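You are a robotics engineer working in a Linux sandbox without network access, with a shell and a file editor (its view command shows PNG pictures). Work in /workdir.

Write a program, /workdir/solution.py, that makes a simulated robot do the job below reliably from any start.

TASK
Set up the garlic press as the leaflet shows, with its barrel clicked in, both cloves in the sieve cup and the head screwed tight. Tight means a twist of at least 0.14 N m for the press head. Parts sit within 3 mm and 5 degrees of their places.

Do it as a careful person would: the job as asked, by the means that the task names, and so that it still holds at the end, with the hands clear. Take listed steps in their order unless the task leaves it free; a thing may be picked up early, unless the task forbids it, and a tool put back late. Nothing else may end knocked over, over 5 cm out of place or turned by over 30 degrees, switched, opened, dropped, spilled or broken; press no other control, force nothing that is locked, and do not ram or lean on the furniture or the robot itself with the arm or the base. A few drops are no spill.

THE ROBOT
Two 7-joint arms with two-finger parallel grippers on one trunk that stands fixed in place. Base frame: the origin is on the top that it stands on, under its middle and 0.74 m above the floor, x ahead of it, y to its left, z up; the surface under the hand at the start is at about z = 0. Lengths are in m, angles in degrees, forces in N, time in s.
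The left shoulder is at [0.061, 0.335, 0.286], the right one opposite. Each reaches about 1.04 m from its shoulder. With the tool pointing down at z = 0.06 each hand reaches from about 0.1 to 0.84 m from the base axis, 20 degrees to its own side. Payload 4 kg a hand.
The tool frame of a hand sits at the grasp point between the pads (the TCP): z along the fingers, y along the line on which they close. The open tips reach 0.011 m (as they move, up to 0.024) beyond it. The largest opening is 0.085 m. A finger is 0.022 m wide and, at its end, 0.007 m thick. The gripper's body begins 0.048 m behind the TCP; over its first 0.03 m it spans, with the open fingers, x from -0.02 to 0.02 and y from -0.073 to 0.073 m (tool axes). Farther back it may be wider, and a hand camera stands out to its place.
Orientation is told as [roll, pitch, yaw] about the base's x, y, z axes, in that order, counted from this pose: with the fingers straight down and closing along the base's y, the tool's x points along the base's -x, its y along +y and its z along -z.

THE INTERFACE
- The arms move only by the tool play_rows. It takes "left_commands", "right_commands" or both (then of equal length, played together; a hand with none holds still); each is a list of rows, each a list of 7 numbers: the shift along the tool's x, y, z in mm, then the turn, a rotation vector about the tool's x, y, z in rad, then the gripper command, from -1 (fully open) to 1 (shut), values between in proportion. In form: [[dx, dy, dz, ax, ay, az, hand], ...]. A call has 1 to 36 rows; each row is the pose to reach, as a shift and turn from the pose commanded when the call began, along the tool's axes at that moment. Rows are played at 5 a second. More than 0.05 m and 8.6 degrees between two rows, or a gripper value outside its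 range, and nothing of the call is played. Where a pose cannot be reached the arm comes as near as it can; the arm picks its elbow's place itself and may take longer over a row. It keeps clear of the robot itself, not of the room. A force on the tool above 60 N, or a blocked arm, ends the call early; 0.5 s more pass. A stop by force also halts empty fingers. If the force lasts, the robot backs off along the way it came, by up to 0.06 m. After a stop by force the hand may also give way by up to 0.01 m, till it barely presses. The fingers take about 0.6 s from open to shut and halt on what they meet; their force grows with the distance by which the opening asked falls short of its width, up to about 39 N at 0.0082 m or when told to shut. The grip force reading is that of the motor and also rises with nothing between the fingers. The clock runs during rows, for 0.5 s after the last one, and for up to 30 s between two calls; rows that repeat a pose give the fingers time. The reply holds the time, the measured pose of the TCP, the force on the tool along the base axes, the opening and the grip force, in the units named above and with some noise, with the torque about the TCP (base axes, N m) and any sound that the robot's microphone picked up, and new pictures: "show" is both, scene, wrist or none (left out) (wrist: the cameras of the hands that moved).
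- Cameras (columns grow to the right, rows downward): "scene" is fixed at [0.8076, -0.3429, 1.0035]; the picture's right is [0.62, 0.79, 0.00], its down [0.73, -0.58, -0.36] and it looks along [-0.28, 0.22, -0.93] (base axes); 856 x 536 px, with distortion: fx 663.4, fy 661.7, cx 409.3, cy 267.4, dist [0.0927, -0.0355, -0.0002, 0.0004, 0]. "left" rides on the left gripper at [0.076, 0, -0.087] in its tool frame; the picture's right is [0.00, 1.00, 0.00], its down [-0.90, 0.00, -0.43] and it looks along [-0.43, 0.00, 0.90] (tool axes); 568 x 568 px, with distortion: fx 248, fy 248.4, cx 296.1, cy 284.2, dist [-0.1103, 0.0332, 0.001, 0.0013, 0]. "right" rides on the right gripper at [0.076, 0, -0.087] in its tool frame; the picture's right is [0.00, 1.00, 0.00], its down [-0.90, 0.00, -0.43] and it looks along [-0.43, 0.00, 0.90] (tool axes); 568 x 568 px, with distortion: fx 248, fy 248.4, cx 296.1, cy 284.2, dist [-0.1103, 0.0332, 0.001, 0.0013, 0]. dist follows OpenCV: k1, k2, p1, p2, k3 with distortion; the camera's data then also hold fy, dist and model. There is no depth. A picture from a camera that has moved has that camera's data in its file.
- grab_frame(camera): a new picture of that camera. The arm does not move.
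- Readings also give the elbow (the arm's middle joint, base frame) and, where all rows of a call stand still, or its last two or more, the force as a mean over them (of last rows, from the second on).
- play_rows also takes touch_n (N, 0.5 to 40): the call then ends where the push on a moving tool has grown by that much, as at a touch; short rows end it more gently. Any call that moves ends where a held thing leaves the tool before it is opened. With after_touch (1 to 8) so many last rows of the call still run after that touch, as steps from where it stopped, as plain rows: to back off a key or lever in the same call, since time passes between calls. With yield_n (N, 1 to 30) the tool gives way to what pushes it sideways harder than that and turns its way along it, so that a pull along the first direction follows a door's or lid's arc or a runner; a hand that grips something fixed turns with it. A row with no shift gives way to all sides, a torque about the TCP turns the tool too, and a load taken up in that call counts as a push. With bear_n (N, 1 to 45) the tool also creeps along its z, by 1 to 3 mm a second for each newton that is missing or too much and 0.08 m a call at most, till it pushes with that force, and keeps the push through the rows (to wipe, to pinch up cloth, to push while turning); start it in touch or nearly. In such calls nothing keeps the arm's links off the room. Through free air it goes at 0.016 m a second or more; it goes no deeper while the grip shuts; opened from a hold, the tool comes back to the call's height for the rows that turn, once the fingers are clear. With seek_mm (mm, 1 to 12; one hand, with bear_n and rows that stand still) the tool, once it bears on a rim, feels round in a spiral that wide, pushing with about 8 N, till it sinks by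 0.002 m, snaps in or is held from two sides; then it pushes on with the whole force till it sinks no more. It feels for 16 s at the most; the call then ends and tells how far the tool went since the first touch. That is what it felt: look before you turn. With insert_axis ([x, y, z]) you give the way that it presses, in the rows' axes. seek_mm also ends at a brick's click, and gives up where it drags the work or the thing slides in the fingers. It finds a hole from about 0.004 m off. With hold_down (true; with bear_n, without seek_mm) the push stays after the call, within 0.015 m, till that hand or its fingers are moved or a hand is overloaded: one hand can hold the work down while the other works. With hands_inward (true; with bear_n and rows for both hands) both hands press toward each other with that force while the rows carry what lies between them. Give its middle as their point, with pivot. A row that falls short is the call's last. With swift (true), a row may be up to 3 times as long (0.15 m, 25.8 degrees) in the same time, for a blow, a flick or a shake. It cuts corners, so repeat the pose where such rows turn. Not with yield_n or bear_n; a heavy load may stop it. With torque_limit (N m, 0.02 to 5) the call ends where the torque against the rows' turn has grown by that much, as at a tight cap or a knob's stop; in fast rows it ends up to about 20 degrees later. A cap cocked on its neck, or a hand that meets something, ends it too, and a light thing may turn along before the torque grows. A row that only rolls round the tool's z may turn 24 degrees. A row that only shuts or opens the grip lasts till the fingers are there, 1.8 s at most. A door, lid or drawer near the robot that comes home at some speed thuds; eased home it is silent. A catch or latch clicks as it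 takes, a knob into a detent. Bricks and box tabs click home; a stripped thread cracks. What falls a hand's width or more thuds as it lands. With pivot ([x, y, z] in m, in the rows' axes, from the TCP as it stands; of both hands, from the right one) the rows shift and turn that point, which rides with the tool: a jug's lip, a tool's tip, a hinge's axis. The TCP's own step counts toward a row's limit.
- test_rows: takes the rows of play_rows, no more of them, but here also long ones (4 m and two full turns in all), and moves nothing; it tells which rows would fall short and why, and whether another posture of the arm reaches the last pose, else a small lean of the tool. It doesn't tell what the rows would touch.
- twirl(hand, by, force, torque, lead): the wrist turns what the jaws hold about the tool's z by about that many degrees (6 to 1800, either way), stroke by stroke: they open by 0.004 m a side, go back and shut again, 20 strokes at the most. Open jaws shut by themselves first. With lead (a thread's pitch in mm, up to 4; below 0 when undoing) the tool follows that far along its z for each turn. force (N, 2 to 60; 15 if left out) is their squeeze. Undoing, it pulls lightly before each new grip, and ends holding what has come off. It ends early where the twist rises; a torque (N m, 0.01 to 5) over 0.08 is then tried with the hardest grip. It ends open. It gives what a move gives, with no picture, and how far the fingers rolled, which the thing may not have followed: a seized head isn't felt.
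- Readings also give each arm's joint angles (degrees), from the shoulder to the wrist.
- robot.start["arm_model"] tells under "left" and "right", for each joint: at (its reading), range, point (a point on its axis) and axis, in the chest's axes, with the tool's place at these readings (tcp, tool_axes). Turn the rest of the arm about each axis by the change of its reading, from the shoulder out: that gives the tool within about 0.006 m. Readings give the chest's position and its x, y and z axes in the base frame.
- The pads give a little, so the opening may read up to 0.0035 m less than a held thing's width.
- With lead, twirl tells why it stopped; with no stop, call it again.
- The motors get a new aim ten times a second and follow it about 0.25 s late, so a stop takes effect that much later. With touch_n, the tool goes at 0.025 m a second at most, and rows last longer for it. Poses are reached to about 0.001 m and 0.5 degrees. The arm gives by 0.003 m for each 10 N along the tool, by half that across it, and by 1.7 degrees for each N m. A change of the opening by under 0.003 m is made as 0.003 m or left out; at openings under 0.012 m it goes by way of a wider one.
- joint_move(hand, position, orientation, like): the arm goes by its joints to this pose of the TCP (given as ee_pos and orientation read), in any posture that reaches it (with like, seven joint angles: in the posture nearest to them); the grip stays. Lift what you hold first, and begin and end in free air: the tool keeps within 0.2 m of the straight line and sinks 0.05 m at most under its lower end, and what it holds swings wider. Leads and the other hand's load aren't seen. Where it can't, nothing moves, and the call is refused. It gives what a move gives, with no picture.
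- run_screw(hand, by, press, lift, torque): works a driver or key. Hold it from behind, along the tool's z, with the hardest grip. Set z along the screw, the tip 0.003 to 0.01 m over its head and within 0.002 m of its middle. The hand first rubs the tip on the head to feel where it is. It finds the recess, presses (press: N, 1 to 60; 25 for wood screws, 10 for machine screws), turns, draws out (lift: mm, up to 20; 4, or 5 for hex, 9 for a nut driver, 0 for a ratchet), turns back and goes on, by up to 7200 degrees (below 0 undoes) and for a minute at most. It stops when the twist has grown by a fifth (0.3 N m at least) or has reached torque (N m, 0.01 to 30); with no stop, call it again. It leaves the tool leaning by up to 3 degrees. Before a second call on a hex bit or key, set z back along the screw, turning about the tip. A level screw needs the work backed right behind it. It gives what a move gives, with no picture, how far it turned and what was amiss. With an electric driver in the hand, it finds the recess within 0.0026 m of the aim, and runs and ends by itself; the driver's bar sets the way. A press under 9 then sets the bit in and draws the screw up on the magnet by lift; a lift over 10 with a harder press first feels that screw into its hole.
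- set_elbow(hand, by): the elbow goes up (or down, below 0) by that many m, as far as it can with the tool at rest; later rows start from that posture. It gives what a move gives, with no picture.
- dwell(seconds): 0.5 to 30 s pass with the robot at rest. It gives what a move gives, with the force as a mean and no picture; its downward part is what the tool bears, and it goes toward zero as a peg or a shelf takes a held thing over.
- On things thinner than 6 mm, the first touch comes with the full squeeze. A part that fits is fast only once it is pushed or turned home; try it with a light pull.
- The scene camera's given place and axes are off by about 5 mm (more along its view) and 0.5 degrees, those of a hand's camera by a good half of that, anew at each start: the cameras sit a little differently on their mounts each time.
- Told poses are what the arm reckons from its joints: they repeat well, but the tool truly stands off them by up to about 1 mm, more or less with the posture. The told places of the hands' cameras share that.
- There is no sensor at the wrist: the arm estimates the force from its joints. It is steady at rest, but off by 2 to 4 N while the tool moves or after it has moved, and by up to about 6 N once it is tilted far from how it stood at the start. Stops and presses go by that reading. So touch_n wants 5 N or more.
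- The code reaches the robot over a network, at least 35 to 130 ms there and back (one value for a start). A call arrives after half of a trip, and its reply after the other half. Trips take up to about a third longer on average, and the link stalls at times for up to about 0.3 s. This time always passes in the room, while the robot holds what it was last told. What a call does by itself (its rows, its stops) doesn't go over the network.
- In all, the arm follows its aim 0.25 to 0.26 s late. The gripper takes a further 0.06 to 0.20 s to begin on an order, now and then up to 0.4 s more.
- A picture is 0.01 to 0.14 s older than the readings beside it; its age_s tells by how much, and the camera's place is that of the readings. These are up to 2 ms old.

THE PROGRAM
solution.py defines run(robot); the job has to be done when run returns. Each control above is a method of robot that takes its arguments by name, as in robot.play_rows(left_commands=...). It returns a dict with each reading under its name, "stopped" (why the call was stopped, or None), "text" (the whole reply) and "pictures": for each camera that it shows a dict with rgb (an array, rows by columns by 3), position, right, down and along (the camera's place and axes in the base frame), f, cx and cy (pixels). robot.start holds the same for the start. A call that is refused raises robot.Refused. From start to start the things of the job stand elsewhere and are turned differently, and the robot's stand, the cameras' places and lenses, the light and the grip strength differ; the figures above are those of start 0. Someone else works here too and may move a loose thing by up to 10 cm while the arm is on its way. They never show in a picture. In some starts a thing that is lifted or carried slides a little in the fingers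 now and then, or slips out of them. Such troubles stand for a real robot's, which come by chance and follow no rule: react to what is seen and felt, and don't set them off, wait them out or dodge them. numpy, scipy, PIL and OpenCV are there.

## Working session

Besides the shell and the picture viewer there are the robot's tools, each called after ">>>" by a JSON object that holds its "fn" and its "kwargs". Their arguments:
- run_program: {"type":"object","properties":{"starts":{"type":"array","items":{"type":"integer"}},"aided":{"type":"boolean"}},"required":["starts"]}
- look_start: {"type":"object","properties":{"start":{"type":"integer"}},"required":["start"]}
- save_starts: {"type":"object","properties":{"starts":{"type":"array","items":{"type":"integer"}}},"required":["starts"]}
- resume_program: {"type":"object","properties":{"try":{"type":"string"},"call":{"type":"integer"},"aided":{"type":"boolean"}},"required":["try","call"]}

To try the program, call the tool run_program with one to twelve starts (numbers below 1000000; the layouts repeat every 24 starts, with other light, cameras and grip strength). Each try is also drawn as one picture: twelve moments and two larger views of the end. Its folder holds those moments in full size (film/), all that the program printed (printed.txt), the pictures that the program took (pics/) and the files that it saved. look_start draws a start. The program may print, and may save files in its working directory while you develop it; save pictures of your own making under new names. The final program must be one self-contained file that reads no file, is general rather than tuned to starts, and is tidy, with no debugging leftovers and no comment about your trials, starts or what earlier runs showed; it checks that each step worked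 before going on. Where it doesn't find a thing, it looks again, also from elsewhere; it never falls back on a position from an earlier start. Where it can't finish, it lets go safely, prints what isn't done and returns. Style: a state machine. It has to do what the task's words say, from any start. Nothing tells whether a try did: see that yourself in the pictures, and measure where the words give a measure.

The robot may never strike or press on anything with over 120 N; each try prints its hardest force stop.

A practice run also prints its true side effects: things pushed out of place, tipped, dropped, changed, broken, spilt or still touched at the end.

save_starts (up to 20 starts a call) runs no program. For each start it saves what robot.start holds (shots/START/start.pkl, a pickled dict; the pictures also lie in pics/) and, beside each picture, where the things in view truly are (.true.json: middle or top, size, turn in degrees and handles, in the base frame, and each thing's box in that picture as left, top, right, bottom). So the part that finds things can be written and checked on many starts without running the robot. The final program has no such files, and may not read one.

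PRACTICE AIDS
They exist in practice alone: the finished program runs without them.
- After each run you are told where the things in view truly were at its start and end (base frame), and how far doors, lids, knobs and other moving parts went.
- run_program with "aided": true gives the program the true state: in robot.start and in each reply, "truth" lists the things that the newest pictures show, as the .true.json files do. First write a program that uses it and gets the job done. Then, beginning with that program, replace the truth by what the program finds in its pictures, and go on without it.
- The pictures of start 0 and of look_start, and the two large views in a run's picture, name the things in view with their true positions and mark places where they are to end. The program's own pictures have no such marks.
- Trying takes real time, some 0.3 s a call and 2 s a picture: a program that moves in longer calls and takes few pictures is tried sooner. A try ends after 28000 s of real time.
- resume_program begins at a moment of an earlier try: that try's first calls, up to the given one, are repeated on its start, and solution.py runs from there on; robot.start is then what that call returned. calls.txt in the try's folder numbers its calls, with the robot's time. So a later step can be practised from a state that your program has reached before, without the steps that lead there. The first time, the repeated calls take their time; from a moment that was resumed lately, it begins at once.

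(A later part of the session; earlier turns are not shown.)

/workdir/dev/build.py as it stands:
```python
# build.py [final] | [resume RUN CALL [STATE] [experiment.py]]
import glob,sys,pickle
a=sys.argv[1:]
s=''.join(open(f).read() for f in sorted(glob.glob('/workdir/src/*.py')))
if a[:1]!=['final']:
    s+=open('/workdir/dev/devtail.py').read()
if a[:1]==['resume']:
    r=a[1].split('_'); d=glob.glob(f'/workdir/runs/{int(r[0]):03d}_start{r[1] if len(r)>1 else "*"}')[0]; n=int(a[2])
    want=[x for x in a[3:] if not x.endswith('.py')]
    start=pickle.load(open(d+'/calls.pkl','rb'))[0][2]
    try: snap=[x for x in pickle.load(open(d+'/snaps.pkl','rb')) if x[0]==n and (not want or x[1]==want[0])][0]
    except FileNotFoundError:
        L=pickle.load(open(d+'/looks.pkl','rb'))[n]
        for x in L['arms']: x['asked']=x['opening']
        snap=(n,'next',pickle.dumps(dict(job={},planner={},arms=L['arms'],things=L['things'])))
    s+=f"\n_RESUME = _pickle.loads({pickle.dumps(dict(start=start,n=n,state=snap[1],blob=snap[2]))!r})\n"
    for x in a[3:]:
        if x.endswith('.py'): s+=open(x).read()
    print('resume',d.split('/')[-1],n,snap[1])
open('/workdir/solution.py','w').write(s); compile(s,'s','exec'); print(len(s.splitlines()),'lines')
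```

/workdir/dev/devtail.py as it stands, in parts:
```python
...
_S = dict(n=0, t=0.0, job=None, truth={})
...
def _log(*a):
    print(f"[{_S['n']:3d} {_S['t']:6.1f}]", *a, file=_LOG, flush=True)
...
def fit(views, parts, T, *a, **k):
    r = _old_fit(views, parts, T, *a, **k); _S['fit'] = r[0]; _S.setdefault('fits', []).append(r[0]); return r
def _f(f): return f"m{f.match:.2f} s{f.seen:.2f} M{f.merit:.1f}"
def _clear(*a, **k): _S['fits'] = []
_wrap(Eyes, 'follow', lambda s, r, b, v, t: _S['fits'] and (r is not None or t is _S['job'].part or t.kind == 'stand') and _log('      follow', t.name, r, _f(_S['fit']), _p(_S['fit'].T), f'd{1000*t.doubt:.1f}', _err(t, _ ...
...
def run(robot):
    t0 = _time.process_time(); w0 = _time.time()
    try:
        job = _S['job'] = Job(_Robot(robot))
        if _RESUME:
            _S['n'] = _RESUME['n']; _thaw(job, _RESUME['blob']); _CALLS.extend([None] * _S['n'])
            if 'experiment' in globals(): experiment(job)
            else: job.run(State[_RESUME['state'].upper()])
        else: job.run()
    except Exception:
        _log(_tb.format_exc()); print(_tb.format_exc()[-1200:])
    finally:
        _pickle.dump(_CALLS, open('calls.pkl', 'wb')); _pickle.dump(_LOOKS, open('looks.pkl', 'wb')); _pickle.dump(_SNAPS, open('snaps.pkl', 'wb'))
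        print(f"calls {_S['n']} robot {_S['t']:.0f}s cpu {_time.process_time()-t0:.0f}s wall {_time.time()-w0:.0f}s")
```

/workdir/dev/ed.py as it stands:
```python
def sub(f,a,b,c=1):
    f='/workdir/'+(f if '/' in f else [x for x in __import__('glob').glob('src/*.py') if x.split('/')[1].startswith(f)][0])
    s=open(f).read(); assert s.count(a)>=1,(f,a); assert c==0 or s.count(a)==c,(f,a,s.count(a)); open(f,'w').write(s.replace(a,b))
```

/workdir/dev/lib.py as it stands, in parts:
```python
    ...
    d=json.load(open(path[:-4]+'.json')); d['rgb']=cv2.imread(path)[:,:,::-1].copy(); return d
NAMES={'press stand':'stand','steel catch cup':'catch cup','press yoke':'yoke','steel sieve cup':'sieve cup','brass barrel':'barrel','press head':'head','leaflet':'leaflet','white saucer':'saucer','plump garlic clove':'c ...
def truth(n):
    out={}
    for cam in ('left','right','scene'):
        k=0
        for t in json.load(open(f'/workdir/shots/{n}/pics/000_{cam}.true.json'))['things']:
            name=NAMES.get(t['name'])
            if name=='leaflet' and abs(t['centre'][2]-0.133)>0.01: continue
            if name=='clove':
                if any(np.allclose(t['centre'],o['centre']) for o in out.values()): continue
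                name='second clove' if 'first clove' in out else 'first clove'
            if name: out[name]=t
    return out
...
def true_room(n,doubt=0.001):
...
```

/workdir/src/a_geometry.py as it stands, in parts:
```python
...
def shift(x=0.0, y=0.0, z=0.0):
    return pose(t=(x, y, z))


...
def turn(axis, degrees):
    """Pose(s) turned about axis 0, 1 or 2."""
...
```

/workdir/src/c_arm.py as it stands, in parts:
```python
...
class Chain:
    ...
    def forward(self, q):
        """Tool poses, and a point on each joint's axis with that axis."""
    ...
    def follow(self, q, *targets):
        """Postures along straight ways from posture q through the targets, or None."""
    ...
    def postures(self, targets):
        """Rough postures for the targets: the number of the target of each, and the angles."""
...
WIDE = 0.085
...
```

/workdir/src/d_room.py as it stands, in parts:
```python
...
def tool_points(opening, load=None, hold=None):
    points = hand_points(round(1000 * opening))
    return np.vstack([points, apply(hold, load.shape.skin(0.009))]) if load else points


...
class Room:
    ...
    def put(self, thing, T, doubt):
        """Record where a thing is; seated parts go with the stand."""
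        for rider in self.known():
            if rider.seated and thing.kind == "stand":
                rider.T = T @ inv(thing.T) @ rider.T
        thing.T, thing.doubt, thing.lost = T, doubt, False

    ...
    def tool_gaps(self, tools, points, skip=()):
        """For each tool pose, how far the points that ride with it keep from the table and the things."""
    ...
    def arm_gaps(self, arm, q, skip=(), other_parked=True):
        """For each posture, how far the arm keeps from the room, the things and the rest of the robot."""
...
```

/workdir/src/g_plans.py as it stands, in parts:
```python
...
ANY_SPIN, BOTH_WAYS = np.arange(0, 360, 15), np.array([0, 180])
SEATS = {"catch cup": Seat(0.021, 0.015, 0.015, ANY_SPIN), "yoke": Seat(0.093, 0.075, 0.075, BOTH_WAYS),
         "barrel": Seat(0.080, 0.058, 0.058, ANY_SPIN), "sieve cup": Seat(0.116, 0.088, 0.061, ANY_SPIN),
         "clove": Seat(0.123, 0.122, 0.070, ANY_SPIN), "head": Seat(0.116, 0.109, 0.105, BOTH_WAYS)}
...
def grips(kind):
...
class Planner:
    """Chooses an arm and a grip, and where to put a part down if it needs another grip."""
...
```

```bash
cd /workdir/dev; cat > t_spin2.py <<'EOF'
from lib import *
g=grips('head')[0]
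for n in map(int,sys.argv[1:]):
    room=true_room(n); P=Planner(room); st=room.things['stand']
    for name in ['catch cup','yoke','barrel','sieve cup','first clove','second clove','head']:
        part=room.things[name]; room.put(part,st.T@shift(z=SEATS[part.kind].home),0.0); part.seated=True
    tools=part.T@shift(z=0.004)@turn(2,BOTH_WAYS)@g.at; pts=tool_points(WIDE); pts=pts[pts[:,2]<0]
    print(n,room.arms[0].chain.low,room.arms[0].chain.high)
    for arm in room.arms:
        for c,k,q in room.postures(arm,tools,None,0.0,(part,)):
            T=tools[k]; out=[]
            for by in (q[6]+150,q[6]-110):
                way=arm.chain.follow(q,*(T@turn(2,np.linspace(0,by,5))))
                out.append('None' if way is None else f'{np.round(way[-1]).astype(int)} arm{1000*room.arm_gaps(arm,way,(part,)).min():.0f} tool{1000*room.tool_gaps(arm.chain.forward(way)[0],pts,(part,)).min():.0f}')
            print('  ',arm.side[0],f'{c:.1f}',np.round(q).astype(int),*out)
EOF
python t_spin2.py 5 7 4 0
```

```text
5 [-175. -126. -175.    2. -175. -117. -175.] [175. 126. 175. 145. 175. 117. 175.]
   l 0.2 [ 62  19   0 120   0  41 -59] [ 44  21 -23 119  12  41  20] arm70 tool31 None
   l 0.3 [ 62  19   0 120   0  41 121] None [ 60  20  -3 120   1  41 131] arm70 tool31
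   l 0.4 [ 34  24 -37 119  21  43 -80] [ 22  31 -56 119  34  48 -25] arm89 tool31 None
   l 0.5 [ 34  24 -37 119  21  43 100] None [ 36  23 -34 119  19  43  91] arm89 tool31
   r 0.2 [ 65  24   0 112   0  44 -68] [  81   25   21  112  -13   45 -137] arm36 tool31 [ 32  33 -48 111  31  50  79] arm54 tool31
   r 0.3 [ 65  24   0 112   0  44 112] [ 111   39   70  113  -44   60 -105] arm24 tool31 [ 66  24   0 112   0  44 110] arm54 tool31
   r 0.4 [ 43  28 -31 111  20  46 -88] [  54   25  -15  111    9   45 -139] arm71 tool31 [ 20  53 -81 110  57  71  74] arm88 tool31
   r 0.4 [ 43  28 -31 111  20  46  92] [  89   26   33  113  -19   46 -111] arm29 tool31 [ 39  29 -36 111  23  47 107] arm88 tool31
7 [-175. -126. -175.    2. -175. -117. -175.] [175. 126. 175. 145. 175. 117. 175.]
   l 0.2 [ 63  20   0 120   0  41 -76] [ 48  21 -19 119  10  41 -12] arm67 tool31 None
   l 0.3 [ 63  20   0 120   0  41 104] None [ 64  20   1 120  -1  41 100] arm66 tool31
   l 0.4 [ 35  24 -36 119  21  43  83] None [ 40  23 -29 119  16  42  61] arm85 tool31
   l 0.5 [ 35  24 -36 119  21  43 -97] [ 25  29 -51 118  31  47 -55] arm86 tool31 None
   r 0.2 [ 66  24   0 113   0  44 -52] [  85   25   26  113  -15   45 -135] arm36 tool31 [ 35  31 -43 112  28  49  82] arm53 tool31
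   r 0.4 [ 66  24   0 113   0  44 128] [ 113   41   74  114  -46   61 -102] arm8 tool31 [ 69  24   5 113  -3  44 113] arm48 tool31
   r 0.4 [ 42  28 -32 112  20  46 -72] [  57   24  -11  112    7   44 -137] arm66 tool31 [ 20  51 -78 111  55  68  76] arm86 tool31
   r 0.5 [ 42  28 -32 112  20  46 108] [  92   26   36  114  -21   47 -108] arm28 tool31 [ 42  28 -33 112  20  46 110] arm86 tool31
4 [-175. -126. -175.    2. -175. -117. -175.] [175. 126. 175. 145. 175. 117. 175.]
   l 0.2 [ 62  21   0 117   0  42  16] [ 30  28 -44 116  27  46 154] arm67 tool31 [ 81  22  24 117 -13  43 -65] arm40 tool31
   l 0.3 [ 37  26 -34 116  20  44  -5] [ 16  44 -73 115  49  60 111] arm95 tool31 [  59   22   -4  117    2   42 -102] arm71 tool31
   l 0.9 [  89   24   35  118  -19   44 -144] [  88   23   33  118  -18   44 -139] arm36 tool31 None
   l 1.5 [ 105   31   60  118  -35   51 -127] [ 101   28   54  118  -31   49 -109] arm38 tool31 None
   r 0.2 [ 63  23   0 114   0  43  39] [  99   29   50  116  -29   49 -120] arm24 tool31 [ 49  24 -19 114  11  44  99] arm63 tool31
   r 0.3 [ 39  27 -33 113  20  45  19] [  72   23   12  115   -6   43 -123] arm50 tool31 [ 24  36 -58 113  38  53  92] arm94 tool31
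   r 0.4 [  63   23    0  114    0   43 -141] [  65   23    2  114   -1   43 -149] arm60 tool31 [ 20  41 -67 113  45  58  65] arm63 tool31
   r 0.8 [  88   25   34  115  -19   45 -122] [  94   26   41  115  -24   47 -145] arm28 tool31 [ 43  26 -27 114  16  45  74] arm36 tool31
0 [-175. -126. -175.    2. -175. -117. -175.] [175. 126. 175. 145. 175. 117. 175.]
   l 0.1 [46 43  0 76  0 61 37] None [ 56  43  18  77 -14  62 -25] arm95 tool31
   l 0.2 [ 34  45 -21  76  16  63  26] None [ 46  43   0  76   0  61 -47] arm105 tool31
   l 0.3 [  46   43    0   76    0   61 -143] [  45   43   -2   76    1   61 -136] arm105 tool31 None
   l 0.4 [  57   43   21   77  -16   63 -131] [  54   43   16   77  -12   62 -114] arm88 tool31 None
   r 0.1 [33 32  0 97  0 51 64] [  68   42   56   98  -39   62 -115] arm37 tool31 [ 25  33 -12  96   9  51 102] arm105 tool31
   r 0.2 [ 17  35 -26  96  18  53  48] [  51   34   27   97  -19   53 -117] arm105 tool31 [  7  40 -42  96  31  57  99] arm105 tool31
   r 0.2 [  33   32    0   97    0   51 -116] [  39   32    9   97   -6   51 -144] arm105 tool31 [ -1  47 -59  95  44  64  72] arm105 tool31
   r 0.4 [  17   35  -26   96   18   53 -132] [  20   34  -21   96   15   52 -147] arm105 tool31 [ -6  61 -81  95  62  80  75] arm90 tool31
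```

```bash
cd /workdir; python - <<'EOF'
import sys; sys.path.insert(0,'dev')
from ed import sub
sub('c','''    def forward(self, q):''','''    def wound(self, q):
        """How far the last joint of a posture stands turned clockwise, seen along the fingers."""
        return q[6] * np.sign(self.axes[6] @ self.tool[:3, 2])

    def forward(self, q):''')
sub('g','''        T, points = arm.chain.forward(q[None])[0][0], tool_points(WIDE)
        turns = (q[6] + 150, q[6] - 110) if part.kind == "head" else (math.copysign(70, q[6]),)''',
'''        T, points, wound = arm.chain.forward(q[None])[0][0], tool_points(WIDE), arm.chain.wound(q)
        turns = (150 - wound, -110 - wound) if part.kind == "head" else (math.copysign(70, -wound),)''')
sub('h','step = math.copysign(11, arm.q[6])','step = math.copysign(11, -arm.chain.wound(arm.q))')
sub('h','if arm.q[6] < (-55 if stroke > 40 else -115):','if arm.chain.wound(arm.q) > (55 if stroke > 40 else 115):')
sub('h','min(stroke, arm.q[6] + 135, 180)','min(stroke, 135 - arm.chain.wound(arm.q), 180)')
EOF
python dev/build.py; cd dev;  export OMP_NUM_THREADS=1 OPENBLAS_NUM_THREADS=1; (python t_plan.py 2 5 7 > ../tmp/p1.txt 2>&1 &  python t_plan.py 4 6 10 12 > ../tmp/p2.txt 2>&1; wait); cat ../tmp/p1.txt ../tmp/p2.txt | grep -E "FAIL|Error|->" | cut -c1-220
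```

```text
2019 lines
2 head         r w54 a135 z9.2 tilt45 c4.5+1.8 (0.27,-0.24) lean90 1.4s -> l w25 a75 z27.1 tilt21 c3.2+3.5 (0.34,-0.19) lean15 2.0s -> l w54 a0 z4.8 tilt0 c1.3+1.2 SEAT 0.1s
5 head         r w25 a90 z27.5 tilt15 c4.4+5.0 (0.15,-0.17) lean15 0.3s -> l w54 a0 z4.8 tilt0 c1.6+1.0 SEAT 0.1s
7 head         r w25 a75 z27.1 tilt15 c2.6+3.7 (0.25,-0.16) lean15 1.9s -> l w54 a0 z4.8 tilt0 c1.5+1.1 SEAT 0.1s
4 barrel       r w47 a45 z35.3 tilt45 c2.1+1.5 (0.14,-0.18) lean0 0.8s -> l w47 a0 z27.5 tilt0 c1.4+0.9 SEAT 0.2s
4 head         r w25 a45 z24.3 tilt47 c2.5+2.7 (0.22,-0.20) lean0 0.7s -> l w54 a0 z4.8 tilt0 c1.6+1.4 SEAT 0.1s
6 yoke         r w72 a45 z4.3 tilt45 c3.7+5.2 (0.20,0.02) lean0 1.9s -> r w72 a0 z-3.5 tilt0 c2.1+0.4 SEAT 0.1s
6 head         l w25 a60 z26.0 tilt30 c2.8+2.2 (0.64,-0.24) lean0 1.7s -> r w54 a0 z4.8 tilt0 c1.0+0.9 SEAT 0.1s
10 head         r w25 a60 z26.0 tilt30 c3.5+4.1 (0.19,-0.20) lean15 1.2s -> l w54 a0 z4.8 tilt0 c1.9+1.7 SEAT 0.1s
12 head         r w54 a135 z9.2 tilt47 c6.1+2.2 (0.15,-0.16) lean90 1.0s -> l w25 a75 z27.1 tilt15 c2.7+3.6 (0.21,-0.10) lean15 0.9s -> l w54 a0 z4.8 tilt0 c1.6+1.4 SEAT 0.1s
```

>>> {"fn": "run_program", "kwargs": {"starts": [0,2,5,6], "aided": true}}

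```text
start 0: the program ran to its end; ended at 58 s after 16 calls; force stops 0; side effects: none; picture: runs/027_start0/film.png
truly, at the start (base frame, m): press stand middle [0.451, -0.071, 0.044], turned 97.0 degrees; steel catch cup middle [0.504, -0.262, 0.016], turned 45.0 degrees; press yoke middle [0.651, -0.006, 0.005], turned -174.0 degrees; steel sieve cup middle [0.756, -0.192, 0.022], turned -34.0 degrees; plump garlic clove middle [0.254, -0.199, 0.011], turned -12.0 degrees; plump garlic clove middle [0.291, -0.202, 0.011], turned 4.0 degrees; brass barrel middle [0.673, -0.189, 0.029], turned 108.0 degrees; press head middle [0.858, -0.09, 0.027], turned -58.0 degrees; leaflet middle [0.494, 0.175, 0.133], turned 0.0 degrees; white saucer middle [0.274, -0.201, 0.008], turned -5.0 degrees
truly, at the end (base frame, m): press stand middle [0.451, -0.071, 0.044], turned 97.0 degrees; steel catch cup middle [0.504, -0.262, 0.016], turned 45.0 degrees; press yoke middle [0.651, -0.006, 0.005], turned -174.0 degrees; steel sieve cup middle [0.756, -0.192, 0.022], turned -34.0 degrees; plump garlic clove middle [0.254, -0.199, 0.011], turned -12.0 degrees; plump garlic clove middle [0.291, -0.202, 0.011], turned 4.0 degrees; brass barrel middle [0.673, -0.189, 0.029], turned 108.0 degrees; press head middle [0.858, -0.09, 0.027], turned -58.0 degrees; leaflet middle [0.494, 0.175, 0.133], turned 0.0 degrees; white saucer middle [0.274, -0.201, 0.008], turned -5.0 degrees
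Traceback (most recent call last):
  File "solution.py", line 2014, in run
    else: job.run()
          ~~~~~~~^^
  File "solution.py", line 1492, in run
    state = getattr(self, state.name.lower())()
  File "solution.py", line 1982, in f
    try: return old(self)
                ~~~^^^^^^
  File "solution.py", line 1616, in inspect
    self.calibrate(arm)
    ~~~~~~~~~~~~~~^^^^^
  File "solution.py", line 1556, in calibrate
    self.eyes.calibrate(arm, views)
    ~~~~~~~~~~~~~~~~~~~^^^^^^^^^^^^
  File "solution.py", line 1949, in f
    if after: after(self, r, b, *a, **k)
              ~~~~~^^^^^^^^^^^^^^^^^^^^^
  File "solution.py", line 1996, in <lambda>
    _wrap(Eyes, 'calibrate', lambda s, r, b, arm, v: _log('      calibrated', np.round(untwist(inv(b) @ arm.mount) * [1000, 1000, 1000, 57.3, 57.3, 57.3], 2), _f(_S['fits'][0])), lambda s, arm, v: (_clear(), arm.mount)[1])
                                                                                                                                                                  ~~~~~~~~~~^^^
IndexError: list index out of range

calls 16 robot 58s cpu 28s wall 86s

start 2: the program ran to its end; ended at 55 s after 18 calls; force stops 0; side effects: none; picture: runs/027_start2/film.png
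truly, at the start (base frame, m): press stand middle [0.195, -0.042, 0.044], turned 104.0 degrees; steel catch cup middle [0.265, 0.144, 0.016], turned -180.0 degrees; press yoke middle [0.33, -0.304, 0.005], turned -22.0 degrees; steel sieve cup middle [0.104, -0.245, 0.022], turned -38.0 degrees; plump garlic clove middle [0.184, 0.279, 0.011], turned -96.0 degrees; plump garlic clove middle [0.184, 0.241, 0.011], turned -80.0 degrees; brass barrel middle [0.022, -0.16, 0.029], turned 32.0 degrees; press head middle [0.153, -0.449, 0.027], turned -164.0 degrees; leaflet middle [0.514, 0.024, 0.133], turned -77.0 degrees; white saucer middle [0.183, 0.258, 0.008], turned -89.0 degrees
truly, at the end (base frame, m): press stand middle [0.195, -0.042, 0.044], turned 104.0 degrees; steel catch cup middle [0.265, 0.144, 0.016], turned -180.0 degrees; press yoke middle [0.33, -0.304, 0.005], turned -22.0 degrees; steel sieve cup middle [0.104, -0.245, 0.022], turned -38.0 degrees; brass barrel middle [0.022, -0.16, 0.029], turned 32.0 degrees; press head middle [0.153, -0.449, 0.027], turned -164.0 degrees; leaflet middle [0.514, 0.024, 0.133], turned -77.0 degrees
Traceback (most recent call last):
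  File "solution.py", line 2014, in run
    else: job.run()
          ~~~~~~~^^
  File "solution.py", line 1492, in run
    state = getattr(self, state.name.lower())()
  File "solution.py", line 1982, in f
    try: return old(self)
                ~~~^^^^^^
  File "solution.py", line 1616, in inspect
    self.calibrate(arm)
    ~~~~~~~~~~~~~~^^^^^
  File "solution.py", line 1556, in calibrate
    self.eyes.calibrate(arm, views)
    ~~~~~~~~~~~~~~~~~~~^^^^^^^^^^^^
  File "solution.py", line 1949, in f
    if after: after(self, r, b, *a, **k)
              ~~~~~^^^^^^^^^^^^^^^^^^^^^
  File "solution.py", line 1996, in <lambda>
    _wrap(Eyes, 'calibrate', lambda s, r, b, arm, v: _log('      calibrated', np.round(untwist(inv(b) @ arm.mount) * [1000, 1000, 1000, 57.3, 57.3, 57.3], 2), _f(_S['fits'][0])), lambda s, arm, v: (_clear(), arm.mount)[1])
                                                                                                                                                                  ~~~~~~~~~~^^^
IndexError: list index out of range

calls 18 robot 55s cpu 22s wall 78s

start 5: the program ran to its end; ended at 58 s after 14 calls; force stops 0; side effects: none; picture: runs/027_start5/film.png
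truly, at the start (base frame, m): press stand middle [0.222, 0.026, 0.044], turned 177.0 degrees; steel catch cup middle [0.152, 0.143, 0.016], turned 122.0 degrees; press yoke middle [0.249, -0.129, 0.005], turned -77.0 degrees; steel sieve cup middle [0.292, -0.324, 0.022], turned 117.0 degrees; plump garlic clove middle [0.191, 0.289, 0.011], turned -82.0 degrees; plump garlic clove middle [0.201, 0.252, 0.011], turned -66.0 degrees; brass barrel middle [0.133, -0.093, 0.029], turned 110.0 degrees; press head middle [0.223, -0.43, 0.027], turned -99.0 degrees; leaflet middle [0.494, -0.088, 0.133], turned -98.0 degrees; white saucer middle [0.196, 0.269, 0.008], turned -75.0 degrees
truly, at the end (base frame, m): press stand middle [0.222, 0.026, 0.044], turned 177.0 degrees; steel catch cup middle [0.152, 0.143, 0.016], turned 122.0 degrees; press yoke middle [0.249, -0.129, 0.005], turned -77.0 degrees; steel sieve cup middle [0.292, -0.324, 0.022], turned 117.0 degrees; plump garlic clove middle [0.191, 0.289, 0.011], turned -82.0 degrees; plump garlic clove middle [0.201, 0.252, 0.011], turned -66.0 degrees; brass barrel middle [0.133, -0.093, 0.029], turned 110.0 degrees; press head middle [0.223, -0.43, 0.027], turned -99.0 degrees; leaflet middle [0.494, -0.088, 0.133], turned -98.0 degrees; white saucer middle [0.196, 0.269, 0.008], turned -75.0 degrees
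Traceback (most recent call last):
  File "solution.py", line 2014, in run
    else: job.run()
          ~~~~~~~^^
  File "solution.py", line 1492, in run
    state = getattr(self, state.name.lower())()
  File "solution.py", line 1982, in f
    try: return old(self)
                ~~~^^^^^^
  File "solution.py", line 1616, in inspect
    self.calibrate(arm)
    ~~~~~~~~~~~~~~^^^^^
  File "solution.py", line 1556, in calibrate
    self.eyes.calibrate(arm, views)
    ~~~~~~~~~~~~~~~~~~~^^^^^^^^^^^^
  File "solution.py", line 1949, in f
    if after: after(self, r, b, *a, **k)
              ~~~~~^^^^^^^^^^^^^^^^^^^^^
  File "solution.py", line 1996, in <lambda>
    _wrap(Eyes, 'calibrate', lambda s, r, b, arm, v: _log('      calibrated', np.round(untwist(inv(b) @ arm.mount) * [1000, 1000, 1000, 57.3, 57.3, 57.3], 2), _f(_S['fits'][0])), lambda s, arm, v: (_clear(), arm.mount)[1])
                                                                                                                                                                  ~~~~~~~~~~^^^
IndexError: list index out of range

calls 14 robot 58s cpu 24s wall 83s

start 6: the program ran to its end; ended at 75 s after 17 calls; force stops 0; side effects: none; picture: runs/027_start6/film.png
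truly, at the start (base frame, m): press stand middle [0.484, -0.093, 0.044], turned 178.0 degrees; steel catch cup middle [0.258, -0.028, 0.016], turned 120.0 degrees; press yoke middle [0.884, -0.081, 0.005], turned 64.0 degrees; steel sieve cup middle [0.673, -0.269, 0.022], turned -6.0 degrees; plump garlic clove middle [0.227, -0.172, 0.011], turned 9.0 degrees; plump garlic clove middle [0.263, -0.161, 0.011], turned 25.0 degrees; brass barrel middle [0.542, -0.298, 0.029], turned -41.0 degrees; press head middle [0.708, -0.14, 0.027], turned 123.0 degrees; leaflet middle [0.472, 0.19, 0.133], turned -12.0 degrees; white saucer middle [0.247, -0.166, 0.008], turned 17.0 degrees
truly, at the end (base frame, m): press stand middle [0.484, -0.093, 0.044], turned 178.0 degrees; steel catch cup middle [0.258, -0.028, 0.016], turned 120.0 degrees; press yoke middle [0.884, -0.081, 0.005], turned 64.0 degrees; steel sieve cup middle [0.673, -0.269, 0.022], turned -6.0 degrees; plump garlic clove middle [0.227, -0.172, 0.011], turned 9.0 degrees; plump garlic clove middle [0.263, -0.161, 0.011], turned 25.0 degrees; brass barrel middle [0.542, -0.298, 0.029], turned -41.0 degrees; press head middle [0.708, -0.14, 0.027], turned 123.0 degrees; leaflet middle [0.472, 0.19, 0.133], turned -12.0 degrees; white saucer middle [0.247, -0.166, 0.008], turned 17.0 degrees
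Traceback (most recent call last):
  File "solution.py", line 2014, in run
    else: job.run()
          ~~~~~~~^^
  File "solution.py", line 1492, in run
    state = getattr(self, state.name.lower())()
  File "solution.py", line 1982, in f
    try: return old(self)
                ~~~^^^^^^
  File "solution.py", line 1616, in inspect
    self.calibrate(arm)
    ~~~~~~~~~~~~~~^^^^^
  File "solution.py", line 1556, in calibrate
    self.eyes.calibrate(arm, views)
    ~~~~~~~~~~~~~~~~~~~^^^^^^^^^^^^
  File "solution.py", line 1949, in f
    if after: after(self, r, b, *a, **k)
              ~~~~~^^^^^^^^^^^^^^^^^^^^^
  File "solution.py", line 1996, in <lambda>
    _wrap(Eyes, 'calibrate', lambda s, r, b, arm, v: _log('      calibrated', np.round(untwist(inv(b) @ arm.mount) * [1000, 1000, 1000, 57.3, 57.3, 57.3], 2), _f(_S['fits'][0])), lambda s, arm, v: (_clear(), arm.mount)[1])
                                                                                                                                                                  ~~~~~~~~~~^^^
IndexError: list index out of range

calls 17 robot 75s cpu 32s wall 97s
```

```bash
cd /workdir; python - <<'EOF'
import sys; sys.path.insert(0,'dev')
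from ed import sub
sub('dev/devtail.py',"        if after: after(self, r, b, *a, **k)\n","""        try:
            if after: after(self, r, b, *a, **k)
        except Exception as e: _log('LOGERR', name, repr(e))
""")
sub('dev/devtail.py',"_f(_S['fits'][0])), lambda s, arm, v","_f(_S['multi'])), lambda s, arm, v")
sub('dev/devtail.py',"_S.setdefault('fits', []).append(r[0]); return r","_S.setdefault('fits', []).append(r[0])\n    if len(views) > 1: _S['multi'] = r[0]\n    return r")
sub('dev/devtail.py',"print(_tb.format_exc()[-1200:])","print(_tb.format_exc()[-500:])")
EOF
python dev/build.py
```

```text
2023 lines
```

>>> {"fn": "run_program", "kwargs": {"starts": [0,2,5], "aided": true}}

```text
start 0: the program ran to its end; ended at 472 s after 265 calls; force stops 0; side effects: none; picture: runs/028_start0/film.png
truly, at the start (base frame, m): press stand middle [0.451, -0.071, 0.044], turned 97.0 degrees; steel catch cup middle [0.504, -0.262, 0.016], turned 45.0 degrees; press yoke middle [0.651, -0.006, 0.005], turned -174.0 degrees; steel sieve cup middle [0.756, -0.192, 0.022], turned -34.0 degrees; plump garlic clove middle [0.254, -0.199, 0.011], turned -12.0 degrees; plump garlic clove middle [0.291, -0.202, 0.011], turned 4.0 degrees; brass barrel middle [0.673, -0.189, 0.029], turned 108.0 degrees; press head middle [0.858, -0.09, 0.027], turned -58.0 degrees; leaflet middle [0.494, 0.175, 0.133], turned 0.0 degrees; white saucer middle [0.274, -0.201, 0.008], turned -5.0 degrees
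truly, at the end (base frame, m): press stand middle [0.451, -0.071, 0.044], turned 97.0 degrees; steel catch cup middle [0.451, -0.07, 0.031], turned 51.0 degrees; press yoke middle [0.451, -0.071, 0.075], turned -83.0 degrees; plump garlic clove middle [0.446, -0.073, 0.07], turned 8.0 degrees; plump garlic clove middle [0.46, -0.072, 0.07], turned 127.0 degrees; brass barrel middle [0.451, -0.071, 0.087], turned 96.0 degrees; press head middle [0.451, -0.071, 0.14], turned -78.0 degrees
38:check: the catch cup doesn't sit where it should
The garlic press is set up.
calls 265 robot 472s cpu 81s wall 552s

start 2: the program ran to its end; ended at 772 s after 322 calls; force stops 0; side effects: none; picture: runs/028_start2/film.png
truly, at the start (base frame, m): press stand middle [0.195, -0.042, 0.044], turned 104.0 degrees; steel catch cup middle [0.265, 0.144, 0.016], turned -180.0 degrees; press yoke middle [0.33, -0.304, 0.005], turned -22.0 degrees; steel sieve cup middle [0.104, -0.245, 0.022], turned -38.0 degrees; plump garlic clove middle [0.184, 0.279, 0.011], turned -96.0 degrees; plump garlic clove middle [0.184, 0.241, 0.011], turned -80.0 degrees; brass barrel middle [0.022, -0.16, 0.029], turned 32.0 degrees; press head middle [0.153, -0.449, 0.027], turned -164.0 degrees; leaflet middle [0.514, 0.024, 0.133], turned -77.0 degrees; white saucer middle [0.183, 0.258, 0.008], turned -89.0 degrees
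truly, at the end (base frame, m): press stand middle [0.195, -0.042, 0.044], turned 104.0 degrees; steel catch cup middle [0.195, -0.042, 0.031], turned 134.0 degrees; press yoke middle [0.195, -0.042, 0.075], turned -76.0 degrees; steel sieve cup middle [0.104, -0.245, 0.022], turned -38.0 degrees; plump garlic clove middle [0.184, 0.279, 0.011], turned -96.0 degrees; plump garlic clove middle [0.184, 0.241, 0.011], turned -80.0 degrees; brass barrel middle [0.195, -0.042, 0.087], turned 45.0 degrees; press head middle [0.153, -0.449, 0.027], turned -164.0 degrees
92:approach: the sieve cup isn't seen before the hand
125:approach: the sieve cup isn't seen before the hand
140:approach: the sieve cup isn't seen before the hand
155:approach: the sieve cup isn't seen before the hand
170:approach: the sieve cup isn't seen before the hand
185:approach: the sieve cup isn't seen before the hand
200:approach: the sieve cup isn't seen before the hand
215:approach: the sieve cup isn't seen before the hand
230:approach: the sieve cup isn't seen before the hand
245:approach: the sieve cup isn't seen before the hand
260:approach: the sieve cup isn't seen before the hand
275:approach: the sieve cup isn't seen before the hand
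290:approach: the sieve cup isn't seen before the hand
305:approach: the sieve cup isn't seen before the hand
320:approach: the sieve cup isn't seen before the hand
Not done: the sieve cup is not in place; the first clove is not in place; the second clove is not in place; the head is not in place; the head is not tight. Last trouble: the sieve cup isn't seen before the hand
calls 322 robot 772s cpu 269s wall 789s

start 5: the program ran to its end; ended at 383 s after 237 calls; force stops 0; side effects: none; picture: runs/028_start5/film.png
truly, at the start (base frame, m): press stand middle [0.222, 0.026, 0.044], turned 177.0 degrees; steel catch cup middle [0.152, 0.143, 0.016], turned 122.0 degrees; press yoke middle [0.249, -0.129, 0.005], turned -77.0 degrees; steel sieve cup middle [0.292, -0.324, 0.022], turned 117.0 degrees; plump garlic clove middle [0.191, 0.289, 0.011], turned -82.0 degrees; plump garlic clove middle [0.201, 0.252, 0.011], turned -66.0 degrees; brass barrel middle [0.133, -0.093, 0.029], turned 110.0 degrees; press head middle [0.223, -0.43, 0.027], turned -99.0 degrees; leaflet middle [0.494, -0.088, 0.133], turned -98.0 degrees; white saucer middle [0.196, 0.269, 0.008], turned -75.0 degrees
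truly, at the end (base frame, m): press stand middle [0.222, 0.026, 0.044], turned 177.0 degrees; steel catch cup middle [0.429, 0.266, 0.025], turned -55.0 degrees; press yoke middle [0.249, -0.129, 0.005], turned -77.0 degrees; steel sieve cup middle [0.292, -0.324, 0.022], turned 117.0 degrees; plump garlic clove middle [0.191, 0.289, 0.011], turned -82.0 degrees; plump garlic clove middle [0.201, 0.252, 0.011], turned -66.0 degrees; brass barrel middle [0.133, -0.093, 0.029], turned 110.0 degrees; press head middle [0.223, -0.43, 0.027], turned -99.0 degrees
37:check: the catch cup doesn't sit where it should
61:check: the catch cup doesn't sit where it should
85:check: the catch cup doesn't sit where it should
100:fit: the catch cup slipped out of the fingers
107:check: the catch cup doesn't sit where it should
131:check: the catch cup doesn't sit where it should
155:check: the catch cup doesn't sit where it should
179:check: the catch cup doesn't sit where it should
191:grasp: the catch cup slipped out of the fingers
216:set_down: the catch cup isn't seen in the fingers
219:set_down: the catch cup isn't seen in the fingers
222:set_down: the catch cup isn't seen in the fingers
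225:set_down: the catch cup isn't seen in the fingers
228:set_down: the catch cup isn't seen in the fingers
231:set_down: the catch cup isn't seen in the fingers
Not done: the catch cup is not in place; the yoke is not in place; the barrel is not in place; the sieve cup is not in place; the first clove is not in place; the second clove is not in place; the head is not in place; the barrel is not clicked in; the head is not tight. Last trouble: the catch cup isn't seen in the fingers
calls 237 robot 382s cpu 64s wall 375s
```

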